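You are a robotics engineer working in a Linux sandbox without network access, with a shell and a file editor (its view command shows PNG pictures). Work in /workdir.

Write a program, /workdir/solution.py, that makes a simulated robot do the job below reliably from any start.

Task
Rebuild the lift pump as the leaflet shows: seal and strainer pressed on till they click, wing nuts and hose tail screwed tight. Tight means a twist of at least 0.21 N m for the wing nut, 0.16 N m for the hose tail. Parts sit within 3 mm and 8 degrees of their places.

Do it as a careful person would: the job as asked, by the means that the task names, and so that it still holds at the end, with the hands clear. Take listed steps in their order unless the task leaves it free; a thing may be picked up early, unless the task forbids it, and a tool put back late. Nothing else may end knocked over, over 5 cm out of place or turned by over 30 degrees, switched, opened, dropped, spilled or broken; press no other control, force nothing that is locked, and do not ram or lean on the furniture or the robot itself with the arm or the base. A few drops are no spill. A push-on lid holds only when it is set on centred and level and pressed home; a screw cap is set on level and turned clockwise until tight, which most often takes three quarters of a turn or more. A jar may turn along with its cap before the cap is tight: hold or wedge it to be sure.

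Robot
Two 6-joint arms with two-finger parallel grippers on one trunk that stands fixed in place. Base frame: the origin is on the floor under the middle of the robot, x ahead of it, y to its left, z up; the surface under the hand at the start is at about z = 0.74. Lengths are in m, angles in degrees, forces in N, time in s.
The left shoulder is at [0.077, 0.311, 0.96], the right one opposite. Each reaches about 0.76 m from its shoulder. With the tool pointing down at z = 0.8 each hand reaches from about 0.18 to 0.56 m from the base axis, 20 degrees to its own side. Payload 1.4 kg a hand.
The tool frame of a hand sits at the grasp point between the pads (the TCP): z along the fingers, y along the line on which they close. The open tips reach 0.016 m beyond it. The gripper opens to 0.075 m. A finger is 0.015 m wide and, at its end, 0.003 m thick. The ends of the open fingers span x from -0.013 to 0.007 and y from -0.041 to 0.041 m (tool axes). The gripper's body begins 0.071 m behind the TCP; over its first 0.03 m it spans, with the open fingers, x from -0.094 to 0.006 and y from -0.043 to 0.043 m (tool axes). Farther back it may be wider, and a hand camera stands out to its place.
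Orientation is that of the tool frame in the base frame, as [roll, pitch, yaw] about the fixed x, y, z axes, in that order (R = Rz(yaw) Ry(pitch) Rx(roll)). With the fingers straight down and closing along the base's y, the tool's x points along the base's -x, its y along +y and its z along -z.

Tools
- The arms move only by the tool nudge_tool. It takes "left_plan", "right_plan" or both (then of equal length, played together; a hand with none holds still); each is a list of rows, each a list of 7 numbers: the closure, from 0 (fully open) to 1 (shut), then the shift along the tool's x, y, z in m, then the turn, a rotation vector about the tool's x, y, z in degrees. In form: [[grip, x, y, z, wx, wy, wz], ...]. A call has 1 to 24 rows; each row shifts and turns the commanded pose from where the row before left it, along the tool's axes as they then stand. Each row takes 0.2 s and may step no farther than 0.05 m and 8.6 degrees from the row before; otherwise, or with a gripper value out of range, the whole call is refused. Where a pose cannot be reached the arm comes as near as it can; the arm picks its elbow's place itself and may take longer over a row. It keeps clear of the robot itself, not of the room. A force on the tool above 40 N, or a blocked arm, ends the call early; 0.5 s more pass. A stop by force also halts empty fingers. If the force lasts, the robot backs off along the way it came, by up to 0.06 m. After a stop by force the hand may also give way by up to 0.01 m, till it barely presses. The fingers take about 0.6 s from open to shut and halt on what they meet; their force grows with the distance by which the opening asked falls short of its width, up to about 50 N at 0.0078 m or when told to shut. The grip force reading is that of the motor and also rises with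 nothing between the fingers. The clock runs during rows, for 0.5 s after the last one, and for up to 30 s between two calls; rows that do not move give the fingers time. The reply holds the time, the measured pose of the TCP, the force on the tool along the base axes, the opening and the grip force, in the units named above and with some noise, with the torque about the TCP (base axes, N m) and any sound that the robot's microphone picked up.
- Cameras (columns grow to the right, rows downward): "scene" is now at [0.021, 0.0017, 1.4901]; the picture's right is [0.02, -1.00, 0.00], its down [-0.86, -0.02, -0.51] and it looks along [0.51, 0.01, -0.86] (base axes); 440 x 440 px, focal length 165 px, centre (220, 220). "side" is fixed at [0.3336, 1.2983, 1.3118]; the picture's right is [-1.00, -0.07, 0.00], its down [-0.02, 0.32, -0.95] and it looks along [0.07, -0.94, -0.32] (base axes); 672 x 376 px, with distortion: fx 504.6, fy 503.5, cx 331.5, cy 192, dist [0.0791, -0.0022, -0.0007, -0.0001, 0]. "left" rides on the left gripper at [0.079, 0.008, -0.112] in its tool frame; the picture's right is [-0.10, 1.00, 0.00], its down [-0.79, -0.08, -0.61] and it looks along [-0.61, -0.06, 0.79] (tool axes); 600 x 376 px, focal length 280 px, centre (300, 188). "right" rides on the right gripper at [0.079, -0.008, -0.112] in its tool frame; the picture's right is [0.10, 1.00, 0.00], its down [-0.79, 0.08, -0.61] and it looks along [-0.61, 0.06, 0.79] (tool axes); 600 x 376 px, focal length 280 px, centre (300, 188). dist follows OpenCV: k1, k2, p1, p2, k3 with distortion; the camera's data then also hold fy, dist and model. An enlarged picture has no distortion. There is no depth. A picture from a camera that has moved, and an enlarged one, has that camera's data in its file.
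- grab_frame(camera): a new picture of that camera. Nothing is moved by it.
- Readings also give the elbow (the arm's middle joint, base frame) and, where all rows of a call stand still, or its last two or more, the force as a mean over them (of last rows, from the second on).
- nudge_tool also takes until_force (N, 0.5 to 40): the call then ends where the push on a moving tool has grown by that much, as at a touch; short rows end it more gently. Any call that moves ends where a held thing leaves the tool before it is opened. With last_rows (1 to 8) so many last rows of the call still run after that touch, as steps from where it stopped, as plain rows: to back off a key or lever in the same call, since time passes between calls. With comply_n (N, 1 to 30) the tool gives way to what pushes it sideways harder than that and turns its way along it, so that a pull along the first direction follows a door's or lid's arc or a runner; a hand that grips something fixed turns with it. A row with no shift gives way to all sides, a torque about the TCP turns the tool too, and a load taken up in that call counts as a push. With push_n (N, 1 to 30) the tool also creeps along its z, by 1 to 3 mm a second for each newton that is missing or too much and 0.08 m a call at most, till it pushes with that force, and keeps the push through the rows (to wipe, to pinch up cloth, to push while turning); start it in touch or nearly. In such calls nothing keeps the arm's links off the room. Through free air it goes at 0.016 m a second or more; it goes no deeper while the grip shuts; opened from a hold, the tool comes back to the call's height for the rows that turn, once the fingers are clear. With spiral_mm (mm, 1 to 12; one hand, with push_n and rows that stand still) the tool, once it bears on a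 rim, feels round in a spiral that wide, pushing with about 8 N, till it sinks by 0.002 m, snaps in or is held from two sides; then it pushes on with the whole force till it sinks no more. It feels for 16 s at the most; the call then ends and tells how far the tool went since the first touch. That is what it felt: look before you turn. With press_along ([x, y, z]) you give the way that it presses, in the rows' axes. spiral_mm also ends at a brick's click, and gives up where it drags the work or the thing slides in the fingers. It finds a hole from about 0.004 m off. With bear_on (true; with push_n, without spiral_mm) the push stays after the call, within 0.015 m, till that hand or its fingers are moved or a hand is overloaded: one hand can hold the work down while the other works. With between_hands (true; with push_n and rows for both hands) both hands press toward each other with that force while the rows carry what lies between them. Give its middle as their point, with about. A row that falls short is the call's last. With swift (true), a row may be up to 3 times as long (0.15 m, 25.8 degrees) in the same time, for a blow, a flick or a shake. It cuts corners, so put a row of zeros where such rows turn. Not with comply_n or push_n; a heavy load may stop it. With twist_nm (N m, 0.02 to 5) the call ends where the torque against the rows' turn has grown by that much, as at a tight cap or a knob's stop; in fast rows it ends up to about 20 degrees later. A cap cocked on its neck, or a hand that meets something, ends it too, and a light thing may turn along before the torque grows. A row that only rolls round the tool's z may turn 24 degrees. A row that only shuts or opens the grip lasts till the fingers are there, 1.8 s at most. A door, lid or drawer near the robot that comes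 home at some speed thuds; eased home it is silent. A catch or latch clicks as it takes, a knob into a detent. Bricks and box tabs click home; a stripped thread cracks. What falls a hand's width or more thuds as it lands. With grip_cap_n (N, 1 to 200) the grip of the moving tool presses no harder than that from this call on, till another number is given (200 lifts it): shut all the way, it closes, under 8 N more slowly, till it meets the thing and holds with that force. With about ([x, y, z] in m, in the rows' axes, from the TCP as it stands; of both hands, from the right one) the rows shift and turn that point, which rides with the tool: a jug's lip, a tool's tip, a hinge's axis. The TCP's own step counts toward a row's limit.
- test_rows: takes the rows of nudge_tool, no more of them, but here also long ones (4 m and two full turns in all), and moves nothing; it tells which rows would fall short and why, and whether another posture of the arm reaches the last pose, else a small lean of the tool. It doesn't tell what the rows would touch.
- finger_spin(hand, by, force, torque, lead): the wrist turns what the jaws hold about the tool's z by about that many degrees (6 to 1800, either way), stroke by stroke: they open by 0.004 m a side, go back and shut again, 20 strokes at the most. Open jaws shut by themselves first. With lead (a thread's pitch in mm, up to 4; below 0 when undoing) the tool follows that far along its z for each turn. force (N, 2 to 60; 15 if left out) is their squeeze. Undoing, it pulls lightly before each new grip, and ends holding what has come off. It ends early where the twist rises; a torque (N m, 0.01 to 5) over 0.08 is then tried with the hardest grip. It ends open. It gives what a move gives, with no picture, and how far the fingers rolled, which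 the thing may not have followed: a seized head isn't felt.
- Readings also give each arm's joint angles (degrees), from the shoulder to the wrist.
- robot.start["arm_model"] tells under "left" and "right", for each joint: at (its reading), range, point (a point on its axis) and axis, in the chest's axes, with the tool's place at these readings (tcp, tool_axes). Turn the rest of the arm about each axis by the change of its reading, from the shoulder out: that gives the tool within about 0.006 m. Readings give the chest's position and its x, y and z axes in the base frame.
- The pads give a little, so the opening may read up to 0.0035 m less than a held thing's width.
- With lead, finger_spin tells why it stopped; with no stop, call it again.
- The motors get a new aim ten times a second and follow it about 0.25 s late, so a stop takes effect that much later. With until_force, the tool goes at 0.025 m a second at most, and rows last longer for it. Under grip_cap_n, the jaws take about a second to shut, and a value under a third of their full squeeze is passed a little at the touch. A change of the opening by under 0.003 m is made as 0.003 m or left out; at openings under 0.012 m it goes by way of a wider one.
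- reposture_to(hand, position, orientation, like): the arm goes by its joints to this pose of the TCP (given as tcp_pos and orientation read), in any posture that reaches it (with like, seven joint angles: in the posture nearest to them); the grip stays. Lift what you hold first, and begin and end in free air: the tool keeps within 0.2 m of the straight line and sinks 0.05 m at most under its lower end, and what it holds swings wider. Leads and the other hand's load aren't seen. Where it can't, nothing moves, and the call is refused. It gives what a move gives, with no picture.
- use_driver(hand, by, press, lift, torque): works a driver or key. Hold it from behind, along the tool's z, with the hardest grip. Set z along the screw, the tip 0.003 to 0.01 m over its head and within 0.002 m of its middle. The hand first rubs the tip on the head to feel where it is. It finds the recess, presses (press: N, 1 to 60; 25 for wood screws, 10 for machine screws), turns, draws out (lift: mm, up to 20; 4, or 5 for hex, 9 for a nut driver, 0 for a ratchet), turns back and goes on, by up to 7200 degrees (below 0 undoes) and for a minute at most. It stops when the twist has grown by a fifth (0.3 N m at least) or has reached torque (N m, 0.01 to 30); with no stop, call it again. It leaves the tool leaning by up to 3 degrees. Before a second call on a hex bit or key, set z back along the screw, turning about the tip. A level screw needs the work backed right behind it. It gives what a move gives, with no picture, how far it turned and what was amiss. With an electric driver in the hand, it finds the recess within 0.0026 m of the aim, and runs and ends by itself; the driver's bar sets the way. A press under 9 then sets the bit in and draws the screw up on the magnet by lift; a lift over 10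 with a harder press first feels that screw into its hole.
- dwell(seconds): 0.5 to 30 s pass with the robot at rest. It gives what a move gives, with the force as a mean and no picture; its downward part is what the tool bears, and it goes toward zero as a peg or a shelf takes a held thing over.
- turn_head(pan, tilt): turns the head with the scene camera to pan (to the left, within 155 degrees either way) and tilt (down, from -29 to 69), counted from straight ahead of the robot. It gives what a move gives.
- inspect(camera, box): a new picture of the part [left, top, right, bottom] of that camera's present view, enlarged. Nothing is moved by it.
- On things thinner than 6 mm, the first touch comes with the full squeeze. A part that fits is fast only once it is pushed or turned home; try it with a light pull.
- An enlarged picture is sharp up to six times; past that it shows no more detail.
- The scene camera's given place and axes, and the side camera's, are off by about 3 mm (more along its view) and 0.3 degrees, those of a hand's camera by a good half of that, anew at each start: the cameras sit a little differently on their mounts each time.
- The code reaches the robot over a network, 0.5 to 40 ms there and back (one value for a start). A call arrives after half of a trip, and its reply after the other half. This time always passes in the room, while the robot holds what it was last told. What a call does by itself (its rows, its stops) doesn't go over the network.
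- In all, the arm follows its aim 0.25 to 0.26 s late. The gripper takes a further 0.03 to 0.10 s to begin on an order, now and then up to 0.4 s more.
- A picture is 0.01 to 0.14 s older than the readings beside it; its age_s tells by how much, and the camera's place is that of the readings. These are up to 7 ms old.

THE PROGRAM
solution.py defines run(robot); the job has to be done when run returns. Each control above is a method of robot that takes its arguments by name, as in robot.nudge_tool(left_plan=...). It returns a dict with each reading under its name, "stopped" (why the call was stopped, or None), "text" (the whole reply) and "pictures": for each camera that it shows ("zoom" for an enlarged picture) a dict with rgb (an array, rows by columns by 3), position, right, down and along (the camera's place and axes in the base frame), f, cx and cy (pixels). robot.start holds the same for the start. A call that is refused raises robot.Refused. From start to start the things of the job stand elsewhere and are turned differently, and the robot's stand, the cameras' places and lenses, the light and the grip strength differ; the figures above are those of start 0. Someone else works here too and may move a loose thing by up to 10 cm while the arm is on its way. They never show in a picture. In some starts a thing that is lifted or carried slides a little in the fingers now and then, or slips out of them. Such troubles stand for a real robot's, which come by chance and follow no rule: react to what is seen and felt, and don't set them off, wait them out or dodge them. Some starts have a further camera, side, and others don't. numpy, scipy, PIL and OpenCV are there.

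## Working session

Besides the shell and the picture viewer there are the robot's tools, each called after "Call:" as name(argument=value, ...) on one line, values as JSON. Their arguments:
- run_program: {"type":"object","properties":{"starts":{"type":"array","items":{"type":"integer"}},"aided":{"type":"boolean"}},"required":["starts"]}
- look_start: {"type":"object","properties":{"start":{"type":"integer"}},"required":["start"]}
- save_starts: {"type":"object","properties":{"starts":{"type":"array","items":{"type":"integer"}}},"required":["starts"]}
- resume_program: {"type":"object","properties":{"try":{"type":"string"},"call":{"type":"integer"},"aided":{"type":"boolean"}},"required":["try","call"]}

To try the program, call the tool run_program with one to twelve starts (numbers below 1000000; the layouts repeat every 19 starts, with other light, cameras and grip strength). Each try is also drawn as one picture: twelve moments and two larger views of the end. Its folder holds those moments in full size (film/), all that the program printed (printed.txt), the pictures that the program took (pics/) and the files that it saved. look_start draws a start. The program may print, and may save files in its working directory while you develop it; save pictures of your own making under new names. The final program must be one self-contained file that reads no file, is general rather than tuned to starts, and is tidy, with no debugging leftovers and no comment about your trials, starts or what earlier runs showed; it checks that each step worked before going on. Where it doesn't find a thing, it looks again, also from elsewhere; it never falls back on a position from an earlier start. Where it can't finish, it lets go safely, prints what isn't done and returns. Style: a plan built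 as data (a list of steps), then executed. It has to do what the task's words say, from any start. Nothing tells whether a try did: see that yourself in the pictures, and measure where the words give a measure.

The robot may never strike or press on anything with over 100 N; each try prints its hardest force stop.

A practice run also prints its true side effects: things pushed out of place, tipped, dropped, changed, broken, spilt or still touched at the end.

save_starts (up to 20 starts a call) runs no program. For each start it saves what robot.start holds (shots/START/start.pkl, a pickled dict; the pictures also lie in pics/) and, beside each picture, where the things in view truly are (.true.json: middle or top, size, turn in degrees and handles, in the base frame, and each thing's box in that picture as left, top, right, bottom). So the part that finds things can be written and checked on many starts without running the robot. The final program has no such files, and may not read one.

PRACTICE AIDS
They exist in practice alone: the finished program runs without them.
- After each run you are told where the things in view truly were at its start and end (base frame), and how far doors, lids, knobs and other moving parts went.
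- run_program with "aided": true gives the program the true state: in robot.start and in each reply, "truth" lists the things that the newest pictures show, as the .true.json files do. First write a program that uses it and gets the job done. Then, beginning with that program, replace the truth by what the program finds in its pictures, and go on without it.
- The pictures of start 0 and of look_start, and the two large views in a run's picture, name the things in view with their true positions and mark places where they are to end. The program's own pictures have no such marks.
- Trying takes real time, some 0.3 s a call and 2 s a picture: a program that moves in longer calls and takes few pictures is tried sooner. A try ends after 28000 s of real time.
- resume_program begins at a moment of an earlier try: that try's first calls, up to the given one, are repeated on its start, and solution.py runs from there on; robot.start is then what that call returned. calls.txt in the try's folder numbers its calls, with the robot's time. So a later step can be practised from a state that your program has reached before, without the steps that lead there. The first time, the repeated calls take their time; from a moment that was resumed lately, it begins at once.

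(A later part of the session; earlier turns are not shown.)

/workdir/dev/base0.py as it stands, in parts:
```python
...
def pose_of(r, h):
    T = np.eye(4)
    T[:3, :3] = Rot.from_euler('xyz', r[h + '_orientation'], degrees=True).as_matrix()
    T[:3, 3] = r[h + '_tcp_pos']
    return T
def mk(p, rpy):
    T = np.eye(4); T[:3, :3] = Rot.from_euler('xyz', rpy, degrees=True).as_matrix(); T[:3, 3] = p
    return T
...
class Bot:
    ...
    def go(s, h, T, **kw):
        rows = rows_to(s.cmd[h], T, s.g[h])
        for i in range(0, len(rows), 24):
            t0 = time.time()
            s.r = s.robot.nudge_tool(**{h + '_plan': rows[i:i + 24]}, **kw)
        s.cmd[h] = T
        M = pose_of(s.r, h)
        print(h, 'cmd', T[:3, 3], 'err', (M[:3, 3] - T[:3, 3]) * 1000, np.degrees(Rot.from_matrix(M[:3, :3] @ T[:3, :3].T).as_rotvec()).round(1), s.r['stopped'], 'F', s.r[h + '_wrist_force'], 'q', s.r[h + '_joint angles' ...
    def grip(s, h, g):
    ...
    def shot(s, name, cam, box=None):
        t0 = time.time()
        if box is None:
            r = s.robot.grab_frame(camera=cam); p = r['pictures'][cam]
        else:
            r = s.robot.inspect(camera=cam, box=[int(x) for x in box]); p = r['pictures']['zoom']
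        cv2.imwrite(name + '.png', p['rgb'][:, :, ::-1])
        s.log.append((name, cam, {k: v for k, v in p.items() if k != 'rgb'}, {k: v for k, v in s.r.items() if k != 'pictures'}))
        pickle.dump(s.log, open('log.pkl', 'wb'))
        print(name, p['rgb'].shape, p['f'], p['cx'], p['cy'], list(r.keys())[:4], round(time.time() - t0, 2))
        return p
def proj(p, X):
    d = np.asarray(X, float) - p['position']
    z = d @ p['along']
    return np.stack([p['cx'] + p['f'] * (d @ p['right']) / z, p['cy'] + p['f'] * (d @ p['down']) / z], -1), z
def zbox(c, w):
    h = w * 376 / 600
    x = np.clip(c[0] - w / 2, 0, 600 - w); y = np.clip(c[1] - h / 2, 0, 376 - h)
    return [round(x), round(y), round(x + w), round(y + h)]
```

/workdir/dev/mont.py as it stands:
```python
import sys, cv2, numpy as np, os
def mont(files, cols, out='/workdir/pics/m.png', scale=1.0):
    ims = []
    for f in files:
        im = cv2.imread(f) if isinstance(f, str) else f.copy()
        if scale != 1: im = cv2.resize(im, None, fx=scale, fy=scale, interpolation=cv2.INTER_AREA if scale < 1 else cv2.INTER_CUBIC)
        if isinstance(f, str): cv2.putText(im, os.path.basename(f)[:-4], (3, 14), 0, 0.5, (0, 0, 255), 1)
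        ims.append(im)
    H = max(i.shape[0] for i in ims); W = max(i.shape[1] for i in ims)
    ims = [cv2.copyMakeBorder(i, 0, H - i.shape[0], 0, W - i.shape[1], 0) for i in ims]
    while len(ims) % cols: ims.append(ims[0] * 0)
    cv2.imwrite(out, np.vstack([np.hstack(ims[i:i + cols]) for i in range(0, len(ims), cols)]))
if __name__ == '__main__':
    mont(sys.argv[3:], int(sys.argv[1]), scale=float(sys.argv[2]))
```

View /workdir/pics/m.png

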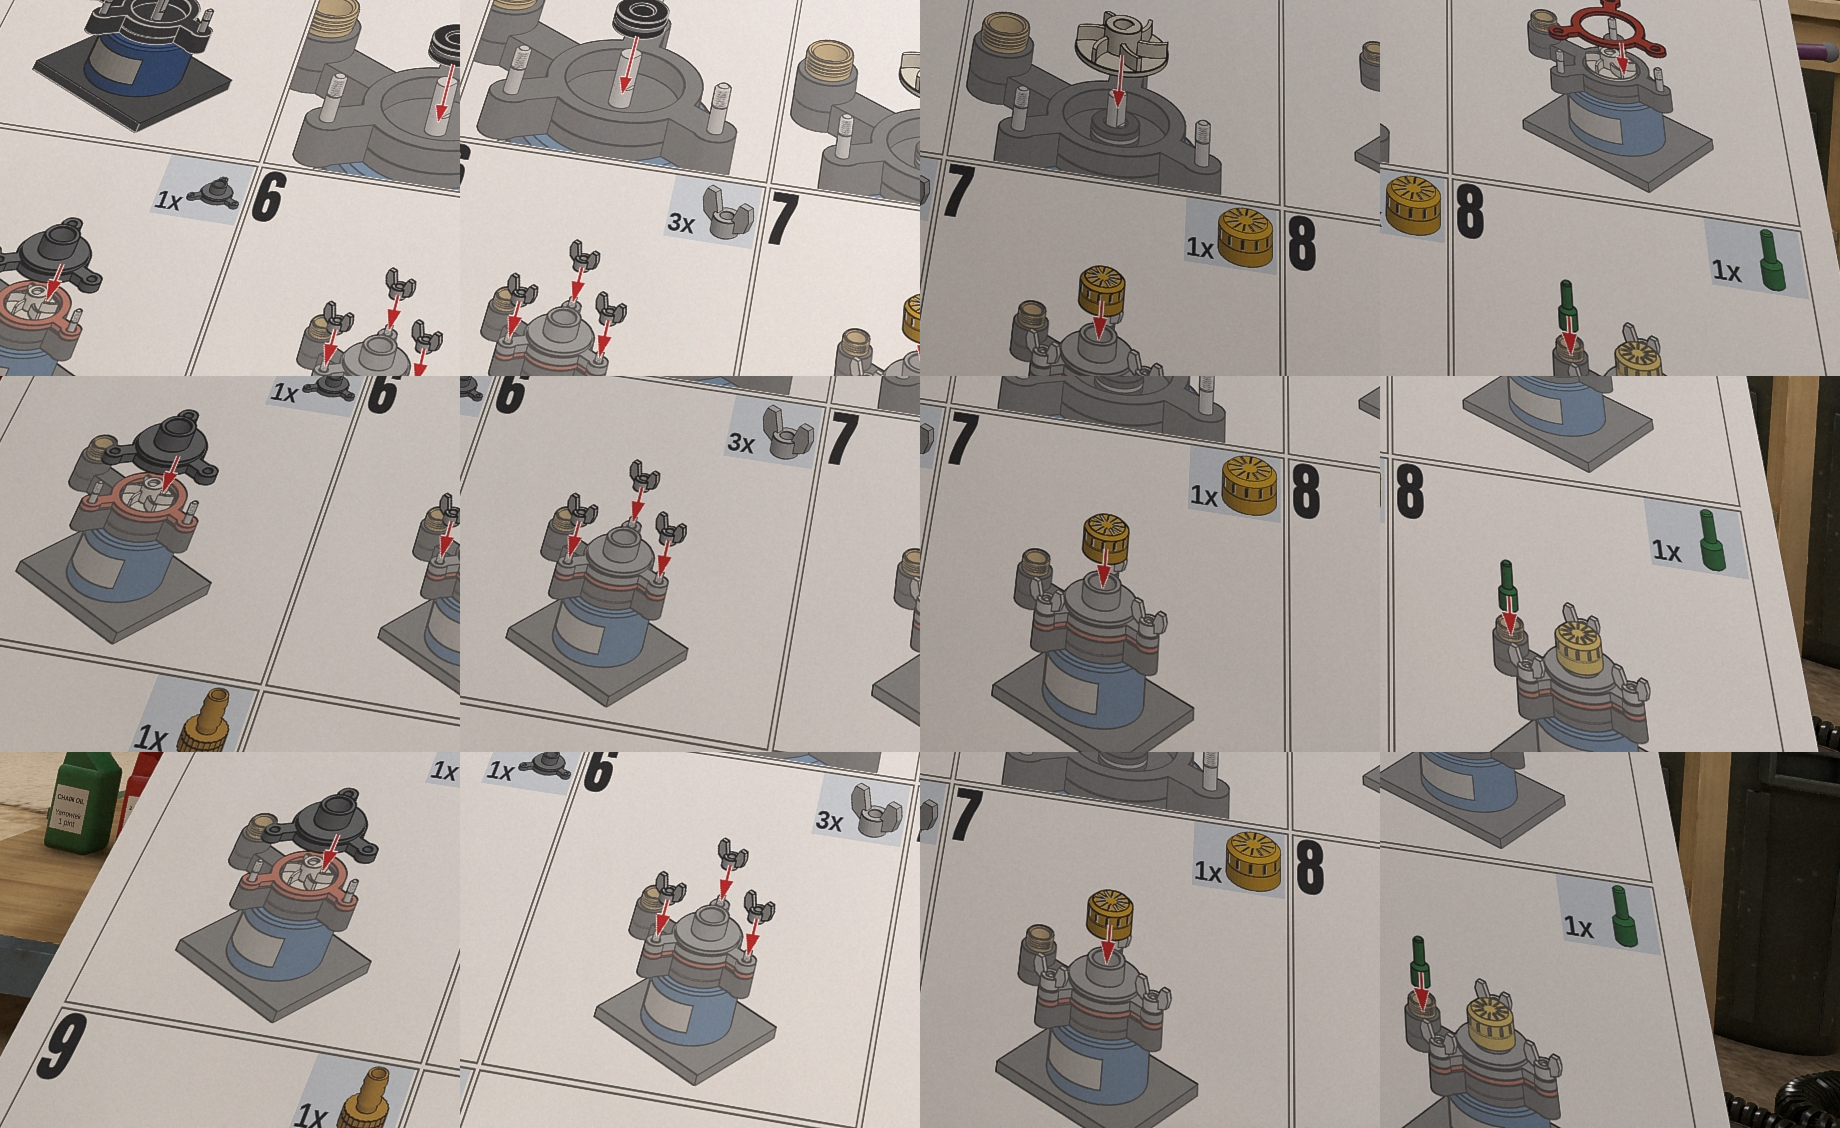

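```bash
cd /workdir; cat >> dev/base0.py <<'EOF'
J6 = [0, 1, 3, 4, 5, 6]
def rotm(a, t):
    K = np.array([[0, -a[2], a[1]], [a[2], 0, -a[0]], [-a[1], a[0], 0]])
    return np.eye(3) + np.sin(t) * K + (1 - np.cos(t)) * K @ K
class Kin:
    def __init__(s, start, h):
        m = start['arm_model'][h]
        C = np.array(start['chest axes']).T; c = np.array(start['chest position'])
        s.at = np.radians(np.array(m['at'])[J6]); s.rng = np.radians(np.array(m['range'])[J6])
        s.pt = np.array(m['point'])[J6] @ C.T + c
        s.ax = np.array(m['axis'])[J6] @ C.T; s.ax /= np.linalg.norm(s.ax, axis=1)[:, None]
        s.T0 = np.eye(4); s.T0[:3, :3] = Rot.from_matrix(C @ np.array(m['tool_axes']).T).as_matrix(); s.T0[:3, 3] = C @ m['tcp'] + c
    def fk(s, q, full=False):
        R = np.eye(3); t = np.zeros(3); P = []; A = []
        for i in range(6):
            P.append(R @ s.pt[i] + t); A.append(R @ s.ax[i])
            Ri = rotm(s.ax[i], q[i] - s.at[i])
            t = t + R @ (s.pt[i] - Ri @ s.pt[i]); R = R @ Ri
        T = np.eye(4); T[:3, :3] = R @ s.T0[:3, :3]; T[:3, 3] = R @ s.T0[:3, 3] + t
        if full: return T, np.array(P), np.array(A)
        return T
    def ik(s, T, q0=None):
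        q = (s.at if q0 is None else q0).copy()
        for it in range(60):
            M, P, A = s.fk(q, True)
            e = np.r_[T[:3, 3] - M[:3, 3], 0.2 * Rot.from_matrix(T[:3, :3] @ M[:3, :3].T).as_rotvec()]
            if np.linalg.norm(e) < 1e-5: break
            J = np.vstack([np.cross(A, M[:3, 3] - P).T, 0.2 * A.T])
            dq = np.linalg.solve(J.T @ J + 1e-5 * np.eye(6), J.T @ e)
            dq *= min(1, 0.3 / np.abs(dq).max())
            q = np.clip(q + dq, s.rng[:, 0], s.rng[:, 1])
        return q, np.linalg.norm(e)
def hand_cam(start, h):
    p = start['pictures'][h]
    C = np.eye(4); C[:3, :3] = Rot.from_matrix(np.stack([p['right'], p['down'], p['along']], 1)).as_matrix(); C[:3, 3] = p['position']
    return np.linalg.inv(pose_of(start, h)) @ C
def tool(p, yaw, tilt, side=0):
    T = np.eye(4); T[:3, 3] = p
    T[:3, :3] = Rot.from_euler('z', yaw, degrees=True).as_matrix() @ Rot.from_euler('y', -tilt, degrees=True).as_matrix() @ Rot.from_euler('x', side, degrees=True).as_matrix() @ np.diag([-1., 1, -1])
    return T
EOF
cat > t3.py <<'EOF'
exec(open('dev/base0.py').read())
st = pickle.load(open('shots/0/start.pkl','rb'))
print(tool([0,0,0],0,35)[:3,:3], mk([0,0,0],[180,35,180])[:3,:3])
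for h in ('left','right'):
    k = Kin(st,h)
    print(hand_cam(st,h))
    print(k.fk(np.radians([40.2, 28.8,  66.7, 56.6, 111.6, 34.7])))
k = Kin(st,'right')
for tilt in (-30,-15,0,15,30,45,60,90):
  for z in (0.76,0.86):
    s=''
    for r in np.arange(0.1,0.8,0.04):
        q,e = k.ik(tool([0.06+r,-0.3,z],0,tilt))
        s+= ' ok ' if e<1e-3 else ' -- '
    print(str(tilt).rjust(4),z,s)
print('         ',' '.join('%3d'%(x*100+.5) for x in np.arange(0.1,0.8,0.04)))
for s in range(19):
    st = pickle.load(open(f'shots/{s}/start.pkl','rb'))
    print(s, st['chest position'], st['arm_model']['right']['point'][0], hand_cam(st,'right')[:3,3], hand_cam(st,'right')[:3,2], st['pictures']['right']['f'], st['pictures']['scene']['position'])
EOF
python3 t3.py
```

```text
[[-0.8192  0.      0.5736]
 [ 0.      1.      0.    ]
 [-0.5736  0.     -0.8192]] [[-0.8192  0.      0.5736]
 [ 0.      1.      0.    ]
 [-0.5736  0.     -0.8192]]
[[-0.0973 -0.787  -0.6092  0.0788]
 [ 0.9953 -0.0768 -0.0596  0.0074]
 [ 0.0001 -0.6121  0.7908 -0.1119]
 [ 0.      0.      0.      1.    ]]
[[-0.8217  0.0011  0.5699  0.4481]
 [ 0.0015  1.      0.0003  0.0216]
 [-0.5699  0.0011 -0.8217  1.0005]
 [ 0.      0.      0.      1.    ]]
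[[ 0.0977 -0.787  -0.6092  0.0787]
 [ 0.9952  0.0778  0.0592 -0.0076]
 [ 0.0008 -0.612   0.7908 -0.1119]
 [ 0.      0.      0.      1.    ]]
[[-0.8218 -0.0007  0.5698  0.448 ]
 [-0.0012  1.     -0.0005 -0.0217]
 [-0.5698 -0.0011 -0.8218  1.0005]
 [ 0.      0.      0.      1.    ]]
 -30 0.76  ok  ok  ok  ok  ok  ok  ok  --  --  --  --  --  --  --  --  --  --  -- 
 -30 0.86  ok  ok  ok  ok  ok  ok  --  --  --  --  --  --  --  --  --  --  --  -- 
 -15 0.76  ok  ok  ok  ok  ok  ok  ok  ok  ok  --  --  --  --  --  --  --  --  -- 
 -15 0.86  ok  ok  ok  ok  ok  ok  ok  ok  --  --  --  --  --  --  --  --  --  -- 
   0 0.76  ok  ok  ok  ok  ok  ok  ok  ok  ok  ok  --  --  --  --  --  --  --  -- 
   0 0.86  ok  ok  ok  ok  ok  ok  ok  ok  ok  ok  --  --  --  --  --  --  --  -- 
  15 0.76  --  ok  ok  ok  ok  ok  ok  ok  ok  ok  ok  ok  --  --  --  --  --  -- 
  15 0.86  ok  ok  ok  ok  ok  ok  ok  ok  ok  ok  ok  --  --  --  --  --  --  -- 
  30 0.76  --  --  --  ok  ok  ok  ok  ok  ok  ok  ok  ok  ok  --  --  --  --  -- 
  30 0.86  ok  ok  ok  ok  ok  ok  ok  ok  ok  ok  ok  ok  ok  --  --  --  --  -- 
  45 0.76  --  --  --  --  ok  ok  ok  ok  ok  ok  ok  ok  ok  ok  ok  --  --  -- 
  45 0.86  --  ok  ok  ok  ok  ok  ok  ok  ok  ok  ok  ok  ok  ok  ok  --  --  -- 
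  60 0.76  --  --  --  --  --  --  ok  ok  ok  ok  ok  ok  ok  ok  ok  ok  --  -- 
  60 0.86  --  --  --  --  --  ok  ok  ok  ok  ok  ok  ok  ok  ok  ok  ok  --  -- 
  90 0.76  --  --  --  --  --  --  --  --  --  --  --  --  ok  ok  ok  ok  ok  -- 
  90 0.86  --  --  --  --  --  --  --  --  --  --  --  ok  ok  ok  ok  ok  ok  -- 
           10  14  18  22  26  30  34  38  42  46  50  54  58  62  66  70  74  78
0 [-0.0001, 0.0, 0.9601] [0.06, -0.3, -0.0409] [ 0.0787 -0.0076 -0.1119] [-0.6092  0.0592  0.7908] 280.2 [0.021  0.0017 1.4901]
1 [0.0001, -0.0, 0.96] [0.06, -0.3, -0.0409] [ 0.0783 -0.008  -0.1124] [-0.6085  0.0582  0.7914] 280.2 [0.0215 0.0017 1.4904]
2 [0.0001, -0.0, 0.9599] [0.06, -0.3, -0.0409] [ 0.0786 -0.0072 -0.1119] [-0.6097  0.0593  0.7904] 280.2 [ 0.0228 -0.0016  1.4918]
3 [0.0001, 0.0001, 0.9602] [0.06, -0.3, -0.0409] [ 0.0795 -0.0074 -0.1119] [-0.6099  0.0581  0.7903] 280.2 [ 0.0265 -0.01    1.4969]
4 [-0.0, 0.0001, 0.9599] [0.06, -0.3, -0.0409] [ 0.0784 -0.008  -0.112 ] [-0.6092  0.0587  0.7908] 280.2 [ 0.026  -0.0091  1.4962]
5 [0.0001, -0.0, 0.9601] [0.06, -0.3, -0.0409] [ 0.0785 -0.0077 -0.1122] [-0.6094  0.0576  0.7908] 280.2 [ 0.0159 -0.0002  1.4851]
6 [0.0, 0.0001, 0.9599] [0.06, -0.3, -0.0409] [ 0.0783 -0.0078 -0.1121] [-0.6081  0.0593  0.7917] 280.2 [ 0.0156 -0.0019  1.4848]
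7 [0.0001, 0.0, 0.96] [0.06, -0.3, -0.0409] [ 0.0787 -0.0077 -0.1123] [-0.6098  0.0595  0.7904] 280.2 [0.0099 0.0193 1.4828]
8 [0.0003, -0.0001, 0.96] [0.06, -0.3, -0.0409] [ 0.0783 -0.0077 -0.1119] [-0.6101  0.0594  0.7901] 280.2 [0.0136 0.0075 1.4834]
9 [0.0001, -0.0002, 0.96] [0.06, -0.3, -0.0409] [ 0.0796 -0.0075 -0.112 ] [-0.6089  0.0593  0.791 ] 280.2 [ 0.0288 -0.0039  1.4992]
10 [-0.0, 0.0001, 0.9599] [0.06, -0.3, -0.0409] [ 0.0789 -0.0082 -0.1119] [-0.6086  0.0603  0.7912] 280.2 [ 0.0238 -0.0053  1.4932]
11 [0.0, -0.0, 0.9603] [0.06, -0.3, -0.0409] [ 0.0796 -0.0075 -0.112 ] [-0.6098  0.0597  0.7903] 280.2 [0.0169 0.0066 1.4863]
12 [-0.0001, -0.0001, 0.9601] [0.06, -0.3, -0.0409] [ 0.0781 -0.0081 -0.1122] [-0.6078  0.0597  0.7918] 280.2 [0.0271 0.0039 1.497 ]
13 [0.0001, -0.0, 0.9599] [0.06, -0.3, -0.0409] [ 0.079  -0.0071 -0.112 ] [-0.61    0.0606  0.79  ] 280.2 [0.014  0.0045 1.4835]
14 [-0.0002, 0.0002, 0.96] [0.06, -0.3, -0.0409] [ 0.0786 -0.0072 -0.1121] [-0.6091  0.0595  0.7908] 280.2 [ 0.0212 -0.0044  1.4904]
15 [0.0001, 0.0001, 0.96] [0.06, -0.3, -0.0409] [ 0.0794 -0.0075 -0.1121] [-0.609   0.0598  0.7909] 280.2 [0.0248 0.0062 1.4944]
16 [0.0, 0.0001, 0.9601] [0.06, -0.3, -0.0409] [ 0.0786 -0.0071 -0.1121] [-0.6088  0.0613  0.791 ] 280.2 [0.0127 0.0035 1.4825]
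17 [0.0001, -0.0, 0.9599] [0.06, -0.3, -0.0409] [ 0.0794 -0.0082 -0.1121] [-0.6086  0.0592  0.7913] 280.2 [0.0197 0.0002 1.4887]
18 [-0.0002, -0.0002, 0.9601] [0.06, -0.3, -0.0409] [ 0.0784 -0.0083 -0.1118] [-0.6077  0.0598  0.7919] 280.2 [ 0.0156 -0.0066  1.4851]
```

```bash
cd /workdir; python3 - <<'EOF'
s = open('dev/base0.py').read()
s = s.replace("        print(h, 'cmd'", "        if s.r['stopped'] or np.linalg.norm(M[:3,3]-T[:3,3])>0.012: print(h, 'cmd'")
s = s.replace("        print(name, p['rgb'].shape, p['f'], p['cx'], p['cy'], list(r.keys())[:4], round(time.time() - t0, 2))\n", "")
s += '''
def view_pose(TC, target, dist, yaw, tilt, px=(300, 95)):
    T = tool([0, 0, 0], yaw, tilt)
    C = T @ TC
    d = np.array([(px[0] - 300) / 280.2, (px[1] - 188) / 280.2, 1]); d /= np.linalg.norm(d)
    T[:3, 3] = np.asarray(target) - C[:3, :3] @ d * dist - C[:3, 3]
    return T
'''
open('dev/base0.py','w').write(s)
EOF
cat > dev/e3.py <<'EOF'
VIEWS = [
 ('right', 'cover', [0.388,-0.243,0.766], 170, [(0.30, 0, -18), (0.24, 0, 35), (0.24, 50, 25)]),
 ('right', 'nut', [0.234,-0.062,0.761], 100, [(0.27, 50, -18), (0.24, 0, 10), (0.24, 100, 20)]),
 ('right', 'strainer', [0.511,-0.03,0.751], 100, [(0.30, 30, -5), (0.27, 0, 15)]),
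 ('right', 'motor', [0.345,0.03,0.82], 200, [(0.28, 50, -15), (0.26, 90, 35), (0.26, 40, 35)]),
 ('left', 'motor', [0.345,0.03,0.82], 200, [(0.28, -40, -15), (0.26, -50, 40)]),
 ('left', 'seal', [0.27,0.135,0.765], 100, [(0.27, -40, -18), (0.24, -90, 30)]),
 ('left', 'impeller', [0.27,0.2,0.769], 100, [(0.27, -30, -18), (0.24, -90, 30)]),
 ('left', 'gasket', [0.38,0.184,0.764], 170, [(0.28, -20, -18), (0.26, -70, 30)]),
 ('left', 'poppet', [0.304,0.365,0.759], 100, [(0.27, 0, -10), (0.24, 60, 35)]),
 ('left', 'tail', [0.462,0.331,0.758], 100, [(0.28, 0, -10), (0.24, 0, 38)]),
]
def run(robot):
    b = Bot(robot)
    b.go('left', mk([0.25, 0.4, 1.0], [180, 0, 180]))
    last = None
    for h, name, X, w, vs in VIEWS:
        if h == 'left' and last == 'right':
            b.go('right', mk([0.3, -0.2, 1.0], [180, 0, 180]))
            b.go('right', mk([0.25, -0.4, 1.0], [180, 0, 180]))
        last = h
        TC = hand_cam(robot.start, h); k = Kin(robot.start, h)
        for i, (d, yaw, tilt) in enumerate(vs):
            T = view_pose(TC, X, d, yaw, tilt)
            q, e = k.ik(T)
            if e > 1e-3: print('no ik', name, i); continue
            U = b.cmd[h].copy(); U[2, 3] = max(U[2, 3], 0.93); b.go(h, U)
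            U = T.copy(); U[2, 3] = max(U[2, 3], 0.93); b.go(h, U)
            b.go(h, T)
            p = b.shot(f'{name}_{h[0]}{i}_full', h)
            b.shot(f'{name}_{h[0]}{i}', h, zbox(proj(p, X)[0], w))
EOF
cat dev/base0.py dev/e3.py > solution.py; python3 - <<'EOF'
exec(open('/workdir/solution.py').read())
st = pickle.load(open('/workdir/shots/16/start.pkl','rb'))
for h, name, X, w, vs in VIEWS:
    TC = hand_cam(st, h); k = Kin(st, h)
    for i, (d, yaw, tilt) in enumerate(vs):
        T = view_pose(TC, X, d, yaw, tilt); q,e = k.ik(T)
        print(name,i,T[:3,3],(T@TC)[:3,3], np.degrees(q).round(), e<1e-3)
EOF
```

```text
cover 0 [ 0.4215 -0.2463  0.9349] [ 0.3814 -0.2534  1.0657] [ 7. 55. 37. 88. 88.  6.] False
cover 1 [ 0.322  -0.2442  0.8594] [ 0.1933 -0.2513  0.9061] [ 15. -14. 150.  10.  99.  13.] True
cover 2 [ 0.3576 -0.2812  0.8694] [ 0.2868 -0.3766  0.9378] [ -1.   3. 128.  33.  71. -48.] True
nut 0 [ 0.2577 -0.0373  0.8999] [ 0.2373 -0.0726  1.0308] [52. 42. 72. 85. 89.  2.] True
nut 1 [ 0.2136 -0.0632  0.8735] [ 0.1167 -0.0703  0.9702] [ 55.   7. 121.  46.  98.  54.] True
nut 2 [ 0.2421 -0.1008  0.8683] [ 0.2685 -0.2101  0.9467] [ 45.  -0. 130.  38.  74. -53.] True
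strainer 0 [ 0.508  -0.0356  0.9231] [ 0.4522 -0.0759  1.0416] [30. 64. 25. 80. 90.  1.] False
strainer 1 [ 0.464  -0.0323  0.8861] [ 0.3591 -0.0394  0.974 ] [34. 48. 57. 62. 98. 33.] True
motor 0 [0.3638 0.0483 0.9705] [0.339  0.0078 1.0991] [49. 59. 23. 81. 90. -1.] False
motor 1 [ 0.3469 -0.0523  0.925 ] [ 0.354  -0.1809  0.9718] [ 33.  11. 107.  41.  61. -51.] True
motor 2 [ 0.2832 -0.0244  0.925 ] [ 0.1892 -0.1125  0.9718] [ 53.  -1. 123.  24.  98.  11.] True
motor 0 [0.3655 0.014  0.9708] [0.3345 0.0499 1.0991] [43. 63. 12. 88. 89.  3.] False
motor 1 [0.2865 0.1002 0.9175] [0.2075 0.2062 0.9528] [ 39. -17. 140.  18.  83.  -9.] True
seal 0 [0.2965 0.1136 0.9042] [0.2707 0.1451 1.0348] [39. 35. 82. 81. 90. -1.] True
seal 1 [0.2697 0.193  0.8639] [0.2773 0.3168 0.9215] [ 16.  -8. 140.  39.  61. -71.] True
impeller 0 [0.2998 0.1835 0.9082] [0.2689 0.2101 1.0388] [27. 27. 93. 78. 91. -3.] True
impeller 1 [0.2697 0.258  0.8679] [0.2773 0.3818 0.9255] [ -1.  -8. 138.  50.  60. -91.] True
gasket 0 [0.4121 0.1733 0.9132] [0.3771 0.1941 1.0438] [20. 57. 39. 88. 90. -0.] False
gasket 1 [0.3553 0.2528 0.8759] [0.3201 0.3718 0.9336] [  1.   4. 126.  39.  62. -66.] True
poppet 0 [0.3183 0.3656 0.9016] [0.2605 0.3732 1.0254] [-11.  20. 102.  68.  92. -11.] True
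poppet 1 [0.2711 0.3074 0.8524] [0.2003 0.2    0.8991] [ 14. -14. 149.  34. 123.  70.] True
tail 0 [0.4747 0.3319 0.9104] [0.4169 0.3395 1.0342] [-4. 68. 15. 88. 91. -4.] False
tail 1 [0.3908 0.3307 0.8478] [0.2602 0.3383 0.8877] [ -7.   1. 142.  -1.  86.  -5.] True
```

```bash
cd /workdir; sed -i 's/(0.30, 0, -18)/(0.26, 0, -14)/; s/(0.30, 30, -5)/(0.26, 30, 0)/; s/(0.28, 50, -15)/(0.25, 50, -6)/; s/(0.28, -40, -15)/(0.25, -40, -7)/; s/(0.28, -20, -18)/(0.26, -20, -14)/; s/(0.28, 0, -10)/(0.25, 0, -7)/' dev/e3.py; cat dev/base0.py dev/e3.py > solution.py; python3 - <<'EOF'
exec(open('/workdir/solution.py').read())
st = pickle.load(open('/workdir/shots/16/start.pkl','rb'))
for h, name, X, w, vs in VIEWS:
    TC = hand_cam(st, h); k = Kin(st, h)
    for i, (d, yaw, tilt) in enumerate(vs):
        T = view_pose(TC, X, d, yaw, tilt); q,e = k.ik(T)
        if e>1e-3: print(name,i,T[:3,3],(T@TC)[:3,3], np.degrees(q).round(), e<1e-3)
EOF
```

```text
strainer 0 [ 0.5058 -0.0353  0.8842] [ 0.4413 -0.0807  0.9963] [31. 66. 28. 80. 90.  1.] False
motor 0 [0.3521 0.036  0.9435] [ 0.3148 -0.0195  1.0632] [49. 59. 25. 82. 90. -1.] False
motor 0 [0.3535 0.0229 0.9436] [0.3092 0.07   1.0642] [43. 54. 35. 88. 90.  3.] False
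```

Call:
run_program(starts=[16])

```text
start 16: the program ran to its end; ended at 94 s after 103 calls; force stops 0; side effects: none; picture: runs/005_start16/film.png
truly, at the start (base frame, m): pump impeller middle [0.27, 0.2, 0.769], turned -90.0 degrees; pump gasket middle [0.38, 0.184, 0.764], turned -90.0 degrees; pump cover middle [0.388, -0.243, 0.766], turned -106.0 degrees; valve poppet middle [0.304, 0.365, 0.759], turned 46.0 degrees; shaft seal middle [0.27, 0.135, 0.765], turned -90.0 degrees; wing nut middle [0.462, 0.117, 0.761], turned 9.0 degrees; wing nut middle [0.234, -0.062, 0.761], turned -76.0 degrees; wing nut middle [0.169, 0.032, 0.747], turned 100.0 degrees; inlet strainer middle [0.511, -0.03, 0.751], turned -139.0 degrees; hose tail middle [0.462, 0.331, 0.758], turned 40.0 degrees; pump motor middle [0.345, 0.03, 0.797], turned -90.0 degrees; lift pump kit board middle [0.345, 0.02, 0.753], turned -90.0 degrees; lift pump leaflet middle [0.629, -0.004, 0.873], turned -95.0 degrees; orange t-shirt middle [0.484, -0.422, 0.777], its own corners (two of the hem, then the upper outer ends) [[0.412, -0.421, 0.741], [0.483, -0.408, 0.742], [0.536, -0.511, 0.741], [0.435, -0.348, 0.742]], the middle of its top edge [0.573, -0.433, 0.745], 18% lying open
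truly, at the end (base frame, m): pump impeller middle [0.27, 0.2, 0.769], turned -90.0 degrees; pump gasket middle [0.38, 0.184, 0.764], turned -90.0 degrees; pump cover middle [0.388, -0.243, 0.766], turned -106.0 degrees; valve poppet middle [0.304, 0.365, 0.759], turned 46.0 degrees; shaft seal middle [0.27, 0.135, 0.765], turned -90.0 degrees; wing nut middle [0.462, 0.117, 0.761], turned 9.0 degrees; wing nut middle [0.234, -0.062, 0.761], turned -76.0 degrees; wing nut middle [0.169, 0.032, 0.747], turned 100.0 degrees; inlet strainer middle [0.511, -0.03, 0.751], turned -139.0 degrees; hose tail middle [0.462, 0.331, 0.758], turned 40.0 degrees; pump motor middle [0.345, 0.03, 0.797], turned -90.0 degrees; lift pump kit board middle [0.345, 0.02, 0.753], turned -90.0 degrees; orange t-shirt middle [0.484, -0.422, 0.777], its own corners (two of the hem, then the upper outer ends) [[0.412, -0.421, 0.741], [0.483, -0.408, 0.742], [0.536, -0.511, 0.741], [0.435, -0.348, 0.742]], the middle of its top edge [0.573, -0.433, 0.745], 18% lying open; lift pump leaflet middle [0.629, -0.004, 0.873], turned -95.0 degrees
 F [2.5, 0.6, 0.9] q [0.7, -6.6, 0.0, 122.0, 46.0, 71.3, -46.2] [] 1.11
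right cmd [ 0.3576 -0.2812  0.8694] err [-10.5695   7.2086   4.0779] [-0.  -1.4 -0.3] None F [0.1, 0.0, 0.6] q [0.6, -1.5, 0.0, 131.4, 31.6, 71.4, -46.2] [] 0.66
right cmd [ 0.3576 -0.2812  0.93  ] err [-11.8695   7.8086   0.9   ] [ 0.  -1.1 -0.3] None F [-0.8, 0.6, -1.1] q [0.7, -5.8, 0.0, 121.6, 46.2, 71.4, -46.2] [] 0.64
right cmd [ 0.2136 -0.0632  0.93  ] err [-10.2016   0.9489  -6.4   ] [ 0.8 -1.6  0. ] None F [-1.1, -3.1, -1.8] q [57.0, 1.3, 0.0, 115.0, 56.7, 99.3, 56.4] [] 0.8
no ik strainer 0
right cmd [ 0.464  -0.0323  0.93  ] err [-12.1899   3.088    8.5   ] [ 1.3 -2.2  0.5] None F [-5.1, -3.5, -1.8] q [34.7, 42.5, 0.0, 55.2, 67.4, 98.6, 33.3] [] 1.72
right cmd [ 0.464  -0.0323  0.8861] err [-9.2899  5.688  10.392 ] [ 1.3 -2.2  0.5] None F [0.4, 0.0, 1.4] q [34.8, 43.2, 0.0, 63.4, 58.3, 98.6, 33.3] [] 0.7
no ik motor 0
right cmd [ 0.464  -0.0323  0.93  ] err [-11.9899   3.088    3.6   ] [ 0.9 -1.6  0.4] None F [-5.8, -3.3, -3.0] q [34.7, 43.4, 0.0, 54.5, 67.8, 98.5, 33.3] [] 0.57
right cmd [ 0.3 -0.2  1. ] err [-12.1   0.8  -2.4] [ 0.4 -2.1  0.1] None F [-1.8, -0.8, -1.8] q [20.6, 2.0, 0.0, 98.2, 77.6, 90.4, 20.5] [] 1.23
right cmd [ 0.25 -0.4   1.  ] err [-11.6   0.4  -8. ] [ 0.6 -1.9  0. ] None F [0.5, 0.8, 1.6] q [-25.0, -7.5, 0.0, 108.5, 77.5, 88.7, -25.0] [] 1.45
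no ik motor 0
left cmd [0.3553 0.2528 0.93  ] err [-4.6796  7.2023 -8.7   ] [-1.7 -1.2 -3. ] None F [-0.4, 0.4, -1.4] q [-1.7, -0.5, 0.0, 119.3, 51.2, 59.4, -72.1] [] 0.63
left cmd [0.3183 0.3656 0.93  ] err [  3.3773   8.4948 -10.3   ] [-1.8 -1.8 -3.4] None F [-3.5, -1.1, -0.7] q [-12.8, 18.2, 0.0, 99.2, 70.8, 90.5, -16.3] [] 1.56
left cmd [0.3183 0.3656 0.9016] err [ 5.8773  6.8948 -9.6813] [-1.8 -1.9 -3.4] None F [-1.6, -0.8, 0.3] q [-12.6, 20.3, 0.0, 102.9, 65.0, 90.5, -16.1] [] 0.64
left cmd [0.3183 0.3656 0.93  ] err [  3.2773   7.6948 -13.8   ] [-2.  -1.3 -3.2] None F [-2.7, -0.8, -1.0] q [-12.8, 19.0, 0.0, 99.1, 70.8, 90.5, -16.1] [] 0.53
left cmd [0.2711 0.3074 0.93  ] err [ 1.0084 12.2162 -9.4   ] [-1.8 -1.9 -3.1] None F [0.9, 0.8, 2.2] q [8.1, -25.8, 0.0, 139.8, 47.8, 119.9, 61.0] [] 1.71
left cmd [0.2711 0.3074 0.8524] err [ 3.1084  9.8162 -8.436 ] [-2.  -2.2 -3. ] None F [1.3, -1.2, 1.2] q [8.6, -17.1, 0.0, 153.5, 25.3, 119.9, 61.7] [] 0.78
left cmd [0.2711 0.3074 0.93  ] err [ -1.5916  10.8162 -12.6   ] [-1.9 -1.6 -3.2] None F [-2.3, 1.0, -2.5] q [8.6, -26.1, 0.0, 140.6, 47.6, 119.8, 61.3] [] 0.86
```

```bash
cd /workdir; d=runs/005_start16; ls $d/*.png | grep -v full | xargs -n1 basename | tr '\n' ' '; python3 dev/mont.py 3 1 $d/motor_r1.png $d/motor_r2.png $d/motor_l1.png $d/cover_r0.png $d/cover_r1.png $d/cover_r2.png $d/nut_r0.png $d/nut_r1.png $d/nut_r2.png
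```

```text
cover_r0.png cover_r1.png cover_r2.png film.png gasket_l0.png gasket_l1.png impeller_l0.png impeller_l1.png motor_l1.png motor_r1.png motor_r2.png nut_r0.png nut_r1.png nut_r2.png poppet_l0.png poppet_l1.png seal_l0.png seal_l1.png strainer_r1.png tail_l0.png tail_l1.png 
```

View /workdir/pics/m.png

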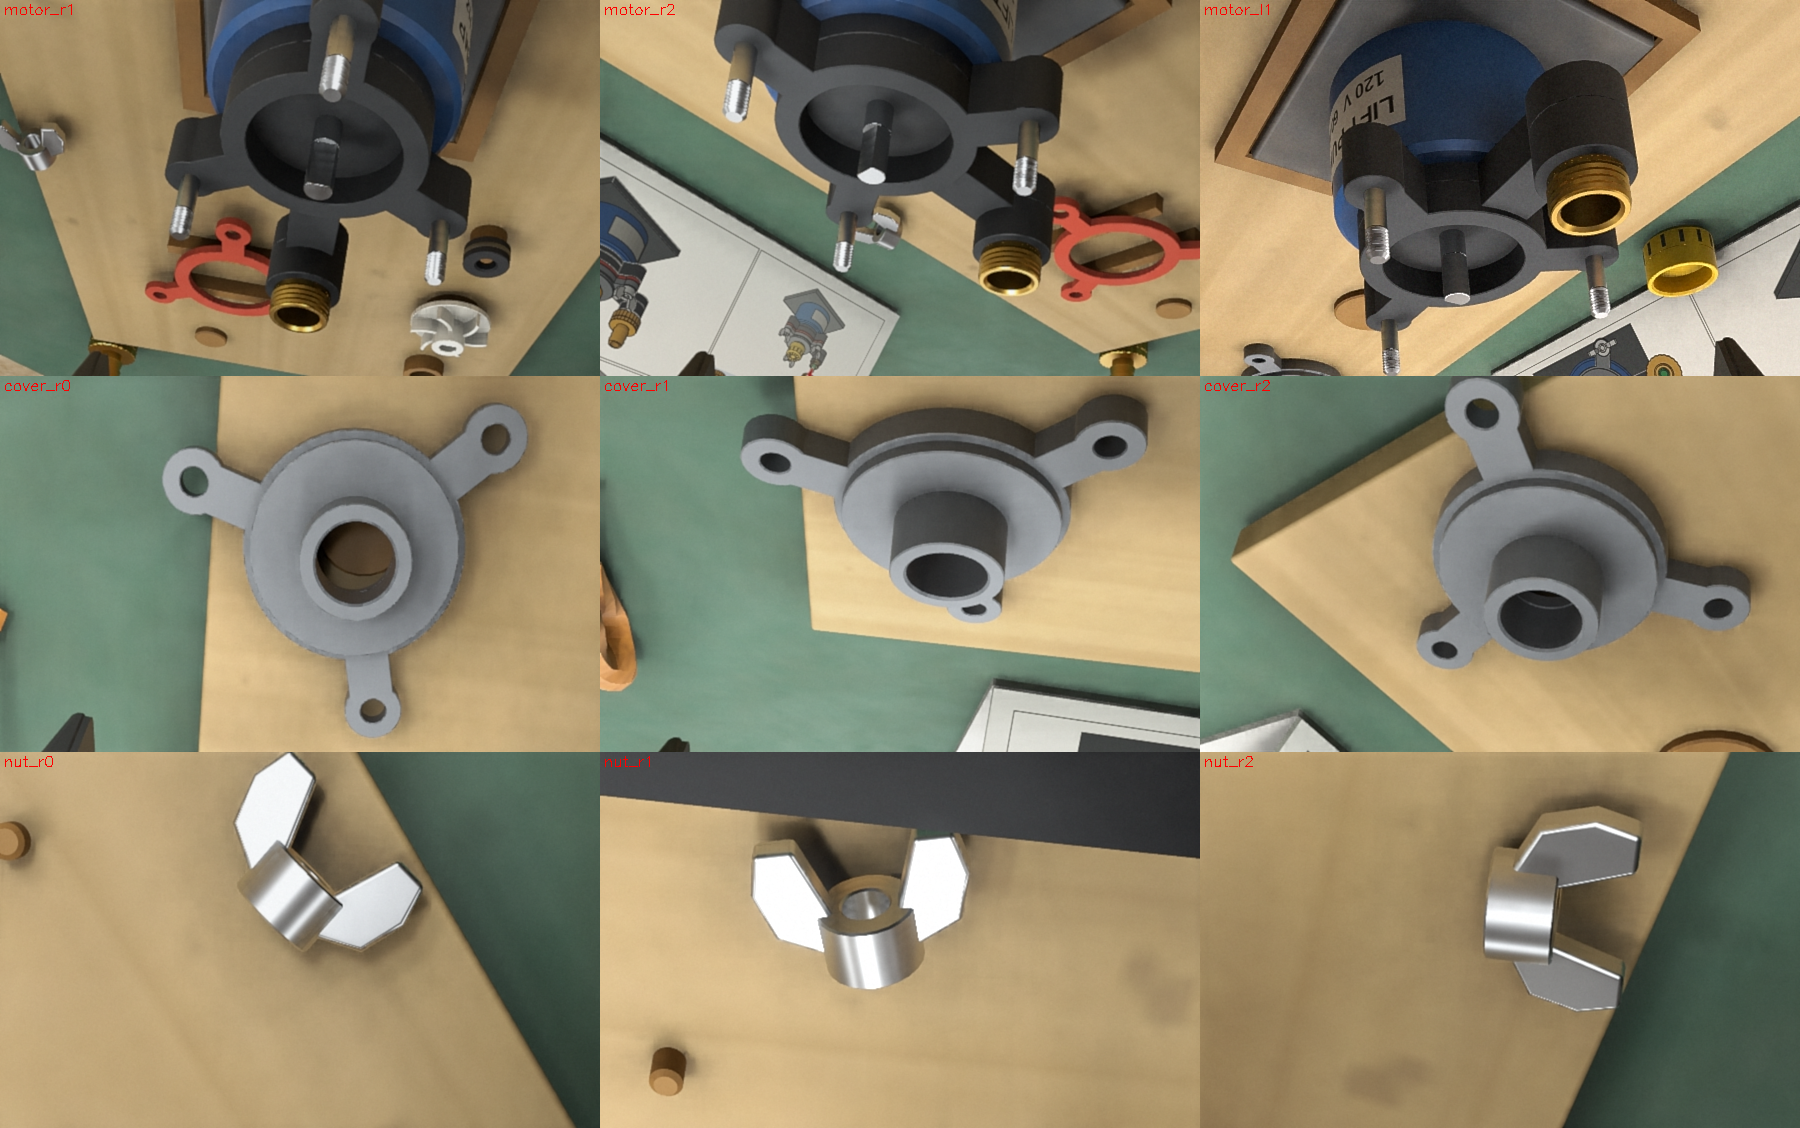

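```bash
cd /workdir; d=runs/005_start16; python3 - <<'EOF'
import sys; sys.path.insert(0,'dev')
from mont import *
d='runs/005_start16'
ims=[cv2.imread(f'{d}/{n}.png')[:,60:540] for n in 'seal_l0 seal_l1 impeller_l0 impeller_l1 gasket_l0 gasket_l1 poppet_l0 poppet_l1 tail_l0 tail_l1 strainer_r1'.split()]
mont(ims,4)
EOF
```

```text
(no output)
```

View /workdir/pics/m.png

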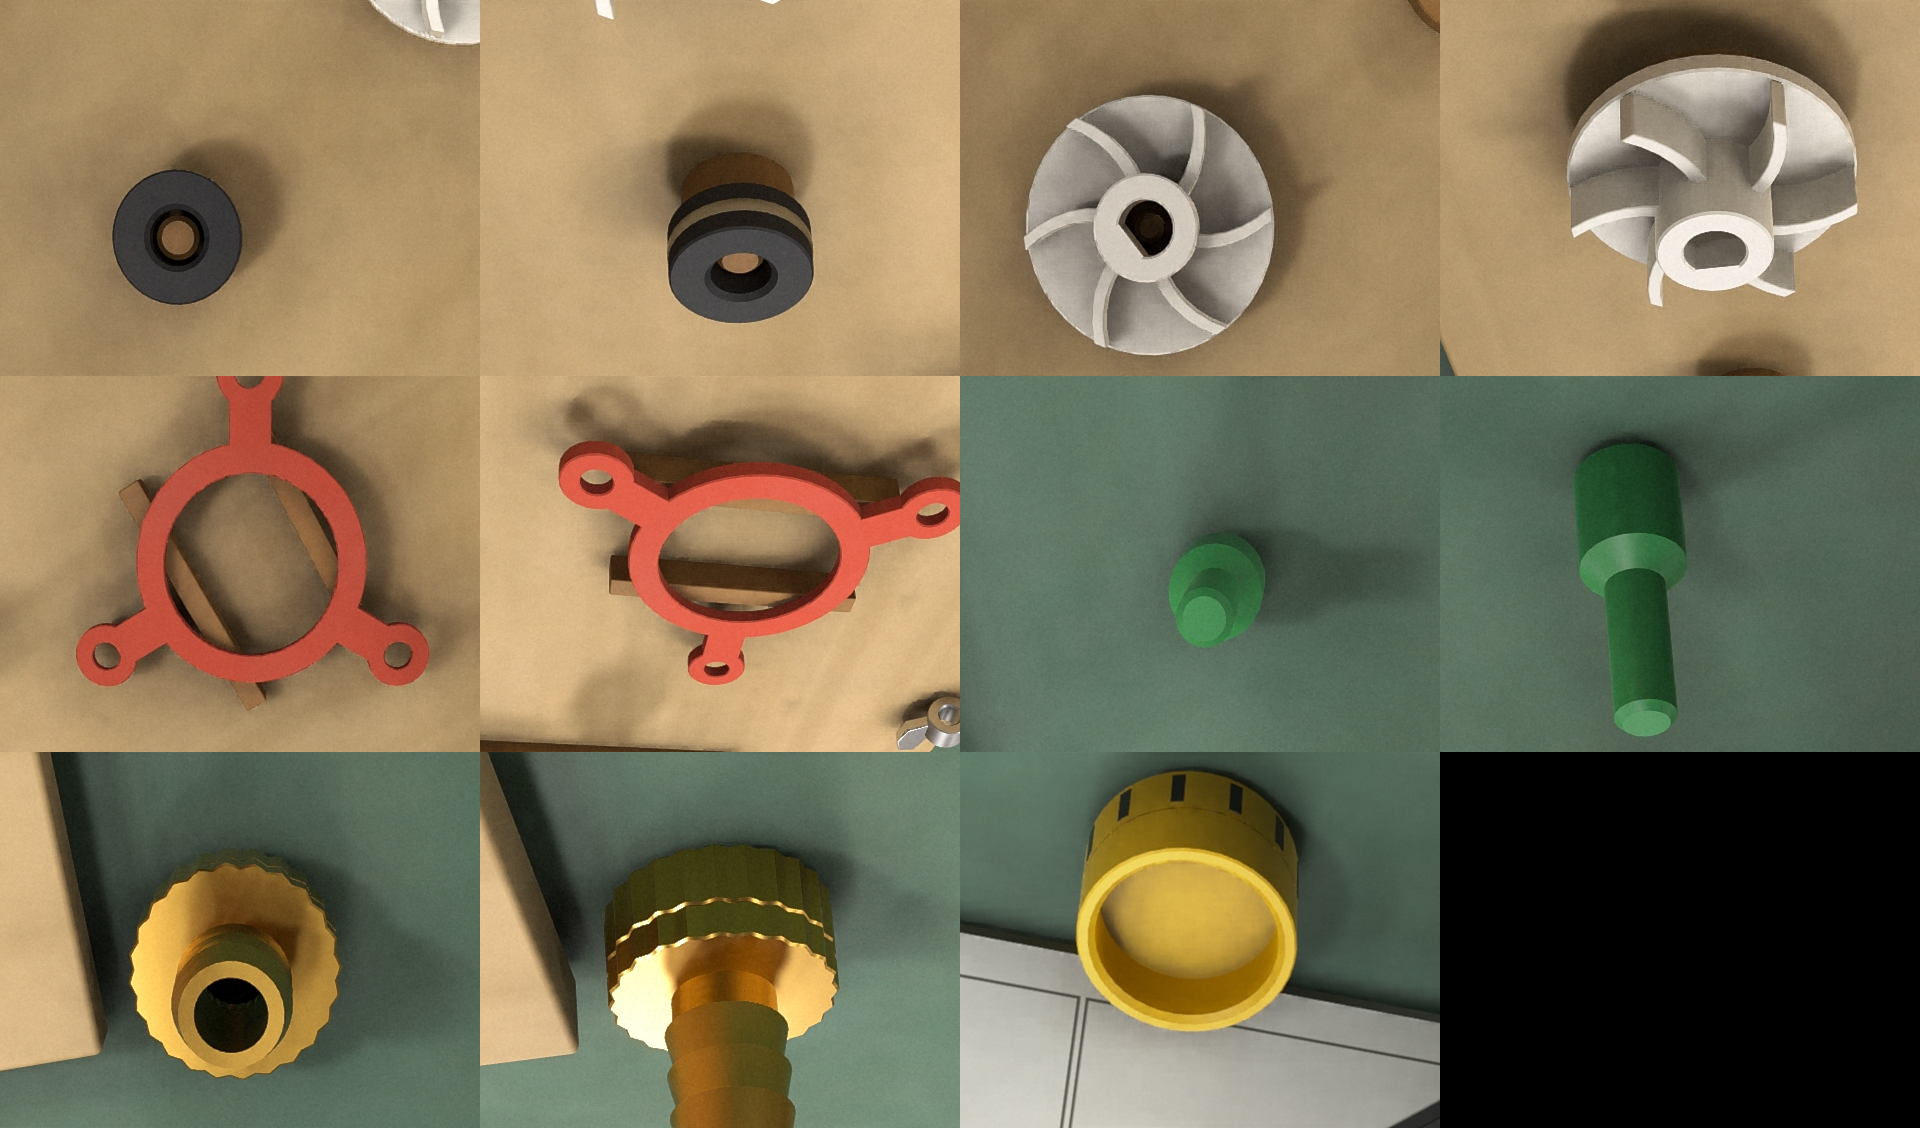

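```bash
cd /workdir; cat > dev/e4.py <<'EOF'
def run(robot):
    b = Bot(robot); h = 'right'
    out = open('out.txt', 'w')
    def n(rows, tag, **kw):
        A = pose_of(b.r, h)
        b.r = robot.nudge_tool(right_plan=rows, **kw)
        B = pose_of(b.r, h); D = np.linalg.inv(A) @ B; D0 = np.linalg.inv(T0) @ B
        print(tag.ljust(10), (D[:3, 3] * 1000).round(1), np.degrees(Rot.from_matrix(D[:3, :3]).as_rotvec()).round(1), '| tot', (D0[:3, 3] * 1000).round(1), np.degrees(Rot.from_matrix(D0[:3, :3]).as_rotvec()).round(1), b.r[h + '_wrist_force'], b.r['time_s'], file=out)
    T0 = pose_of(b.r, h)
    Z = [0, 0, 0, 0, 0, 0, 0]
    n([[0, -0.02, 0, 0.02, 0, 0, 0]] * 5, 'big')
    n([Z], 'zero'); n([Z], 'zero'); n([Z] * 5, 'zero5')
    T0 = pose_of(b.r, h)
    for i in range(8): n([[0, 0.0004, 0, 0, 0, 0, 0]], '+x.4')
    n([Z] * 5, 'zero5')
    for i in range(8): n([[0, -0.0004, 0, 0, 0, 0, 0], Z, Z], '-x.4zz')
    for i in range(5): n([[0, 0, 0, 0.001, 0, 0, 0]], '+z1')
    for i in range(5): n([[0, 0, 0, -0.001, 0, 0, 0]], '-z1')
    for i in range(4): n([[0, 0, 0.001, 0, 0, 0, 0]], '+y1')
    for i in range(4): n([[0, 0, -0.001, 0, 0, 0, 0]], '-y1')
    for i in range(3):
        n([[0, 0.02, 0.02, 0, 0, 0, 0]] * 3, 'out'); n([[0, -0.02, -0.02, 0, 0, 0, 0]] * 3, 'back')
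    for i in range(3):
        n([[0, 0, 0, 0, 0, 0, 8]] * 8, 'roll'); n([[0, 0, 0, 0, 0, 0, -8]] * 8, 'back')
    for i in range(2):
        n([[0, 0, 0, 0, 0, 8, 0]] * 3, 'pitch'); n([[0, 0, 0, 0, 0, -8, 0]] * 3, 'back')
    r = robot.test_rows(right_plan=[[0, -0.3, 0, 0, 0, 0, 0]]); print(r, file=out)
    r = robot.test_rows(right_plan=[[0, 0.3, 0, 0.1, 0, 0, 0]]); print(r, file=out)
    r = robot.reposture_to(hand='right', position=[0.35, -0.15, 0.9], orientation=[180, 20, 180]); print(r['text'], file=out)
    out.close()
EOF
cat dev/base0.py dev/e4.py > solution.py
```

```text
(no output)
```

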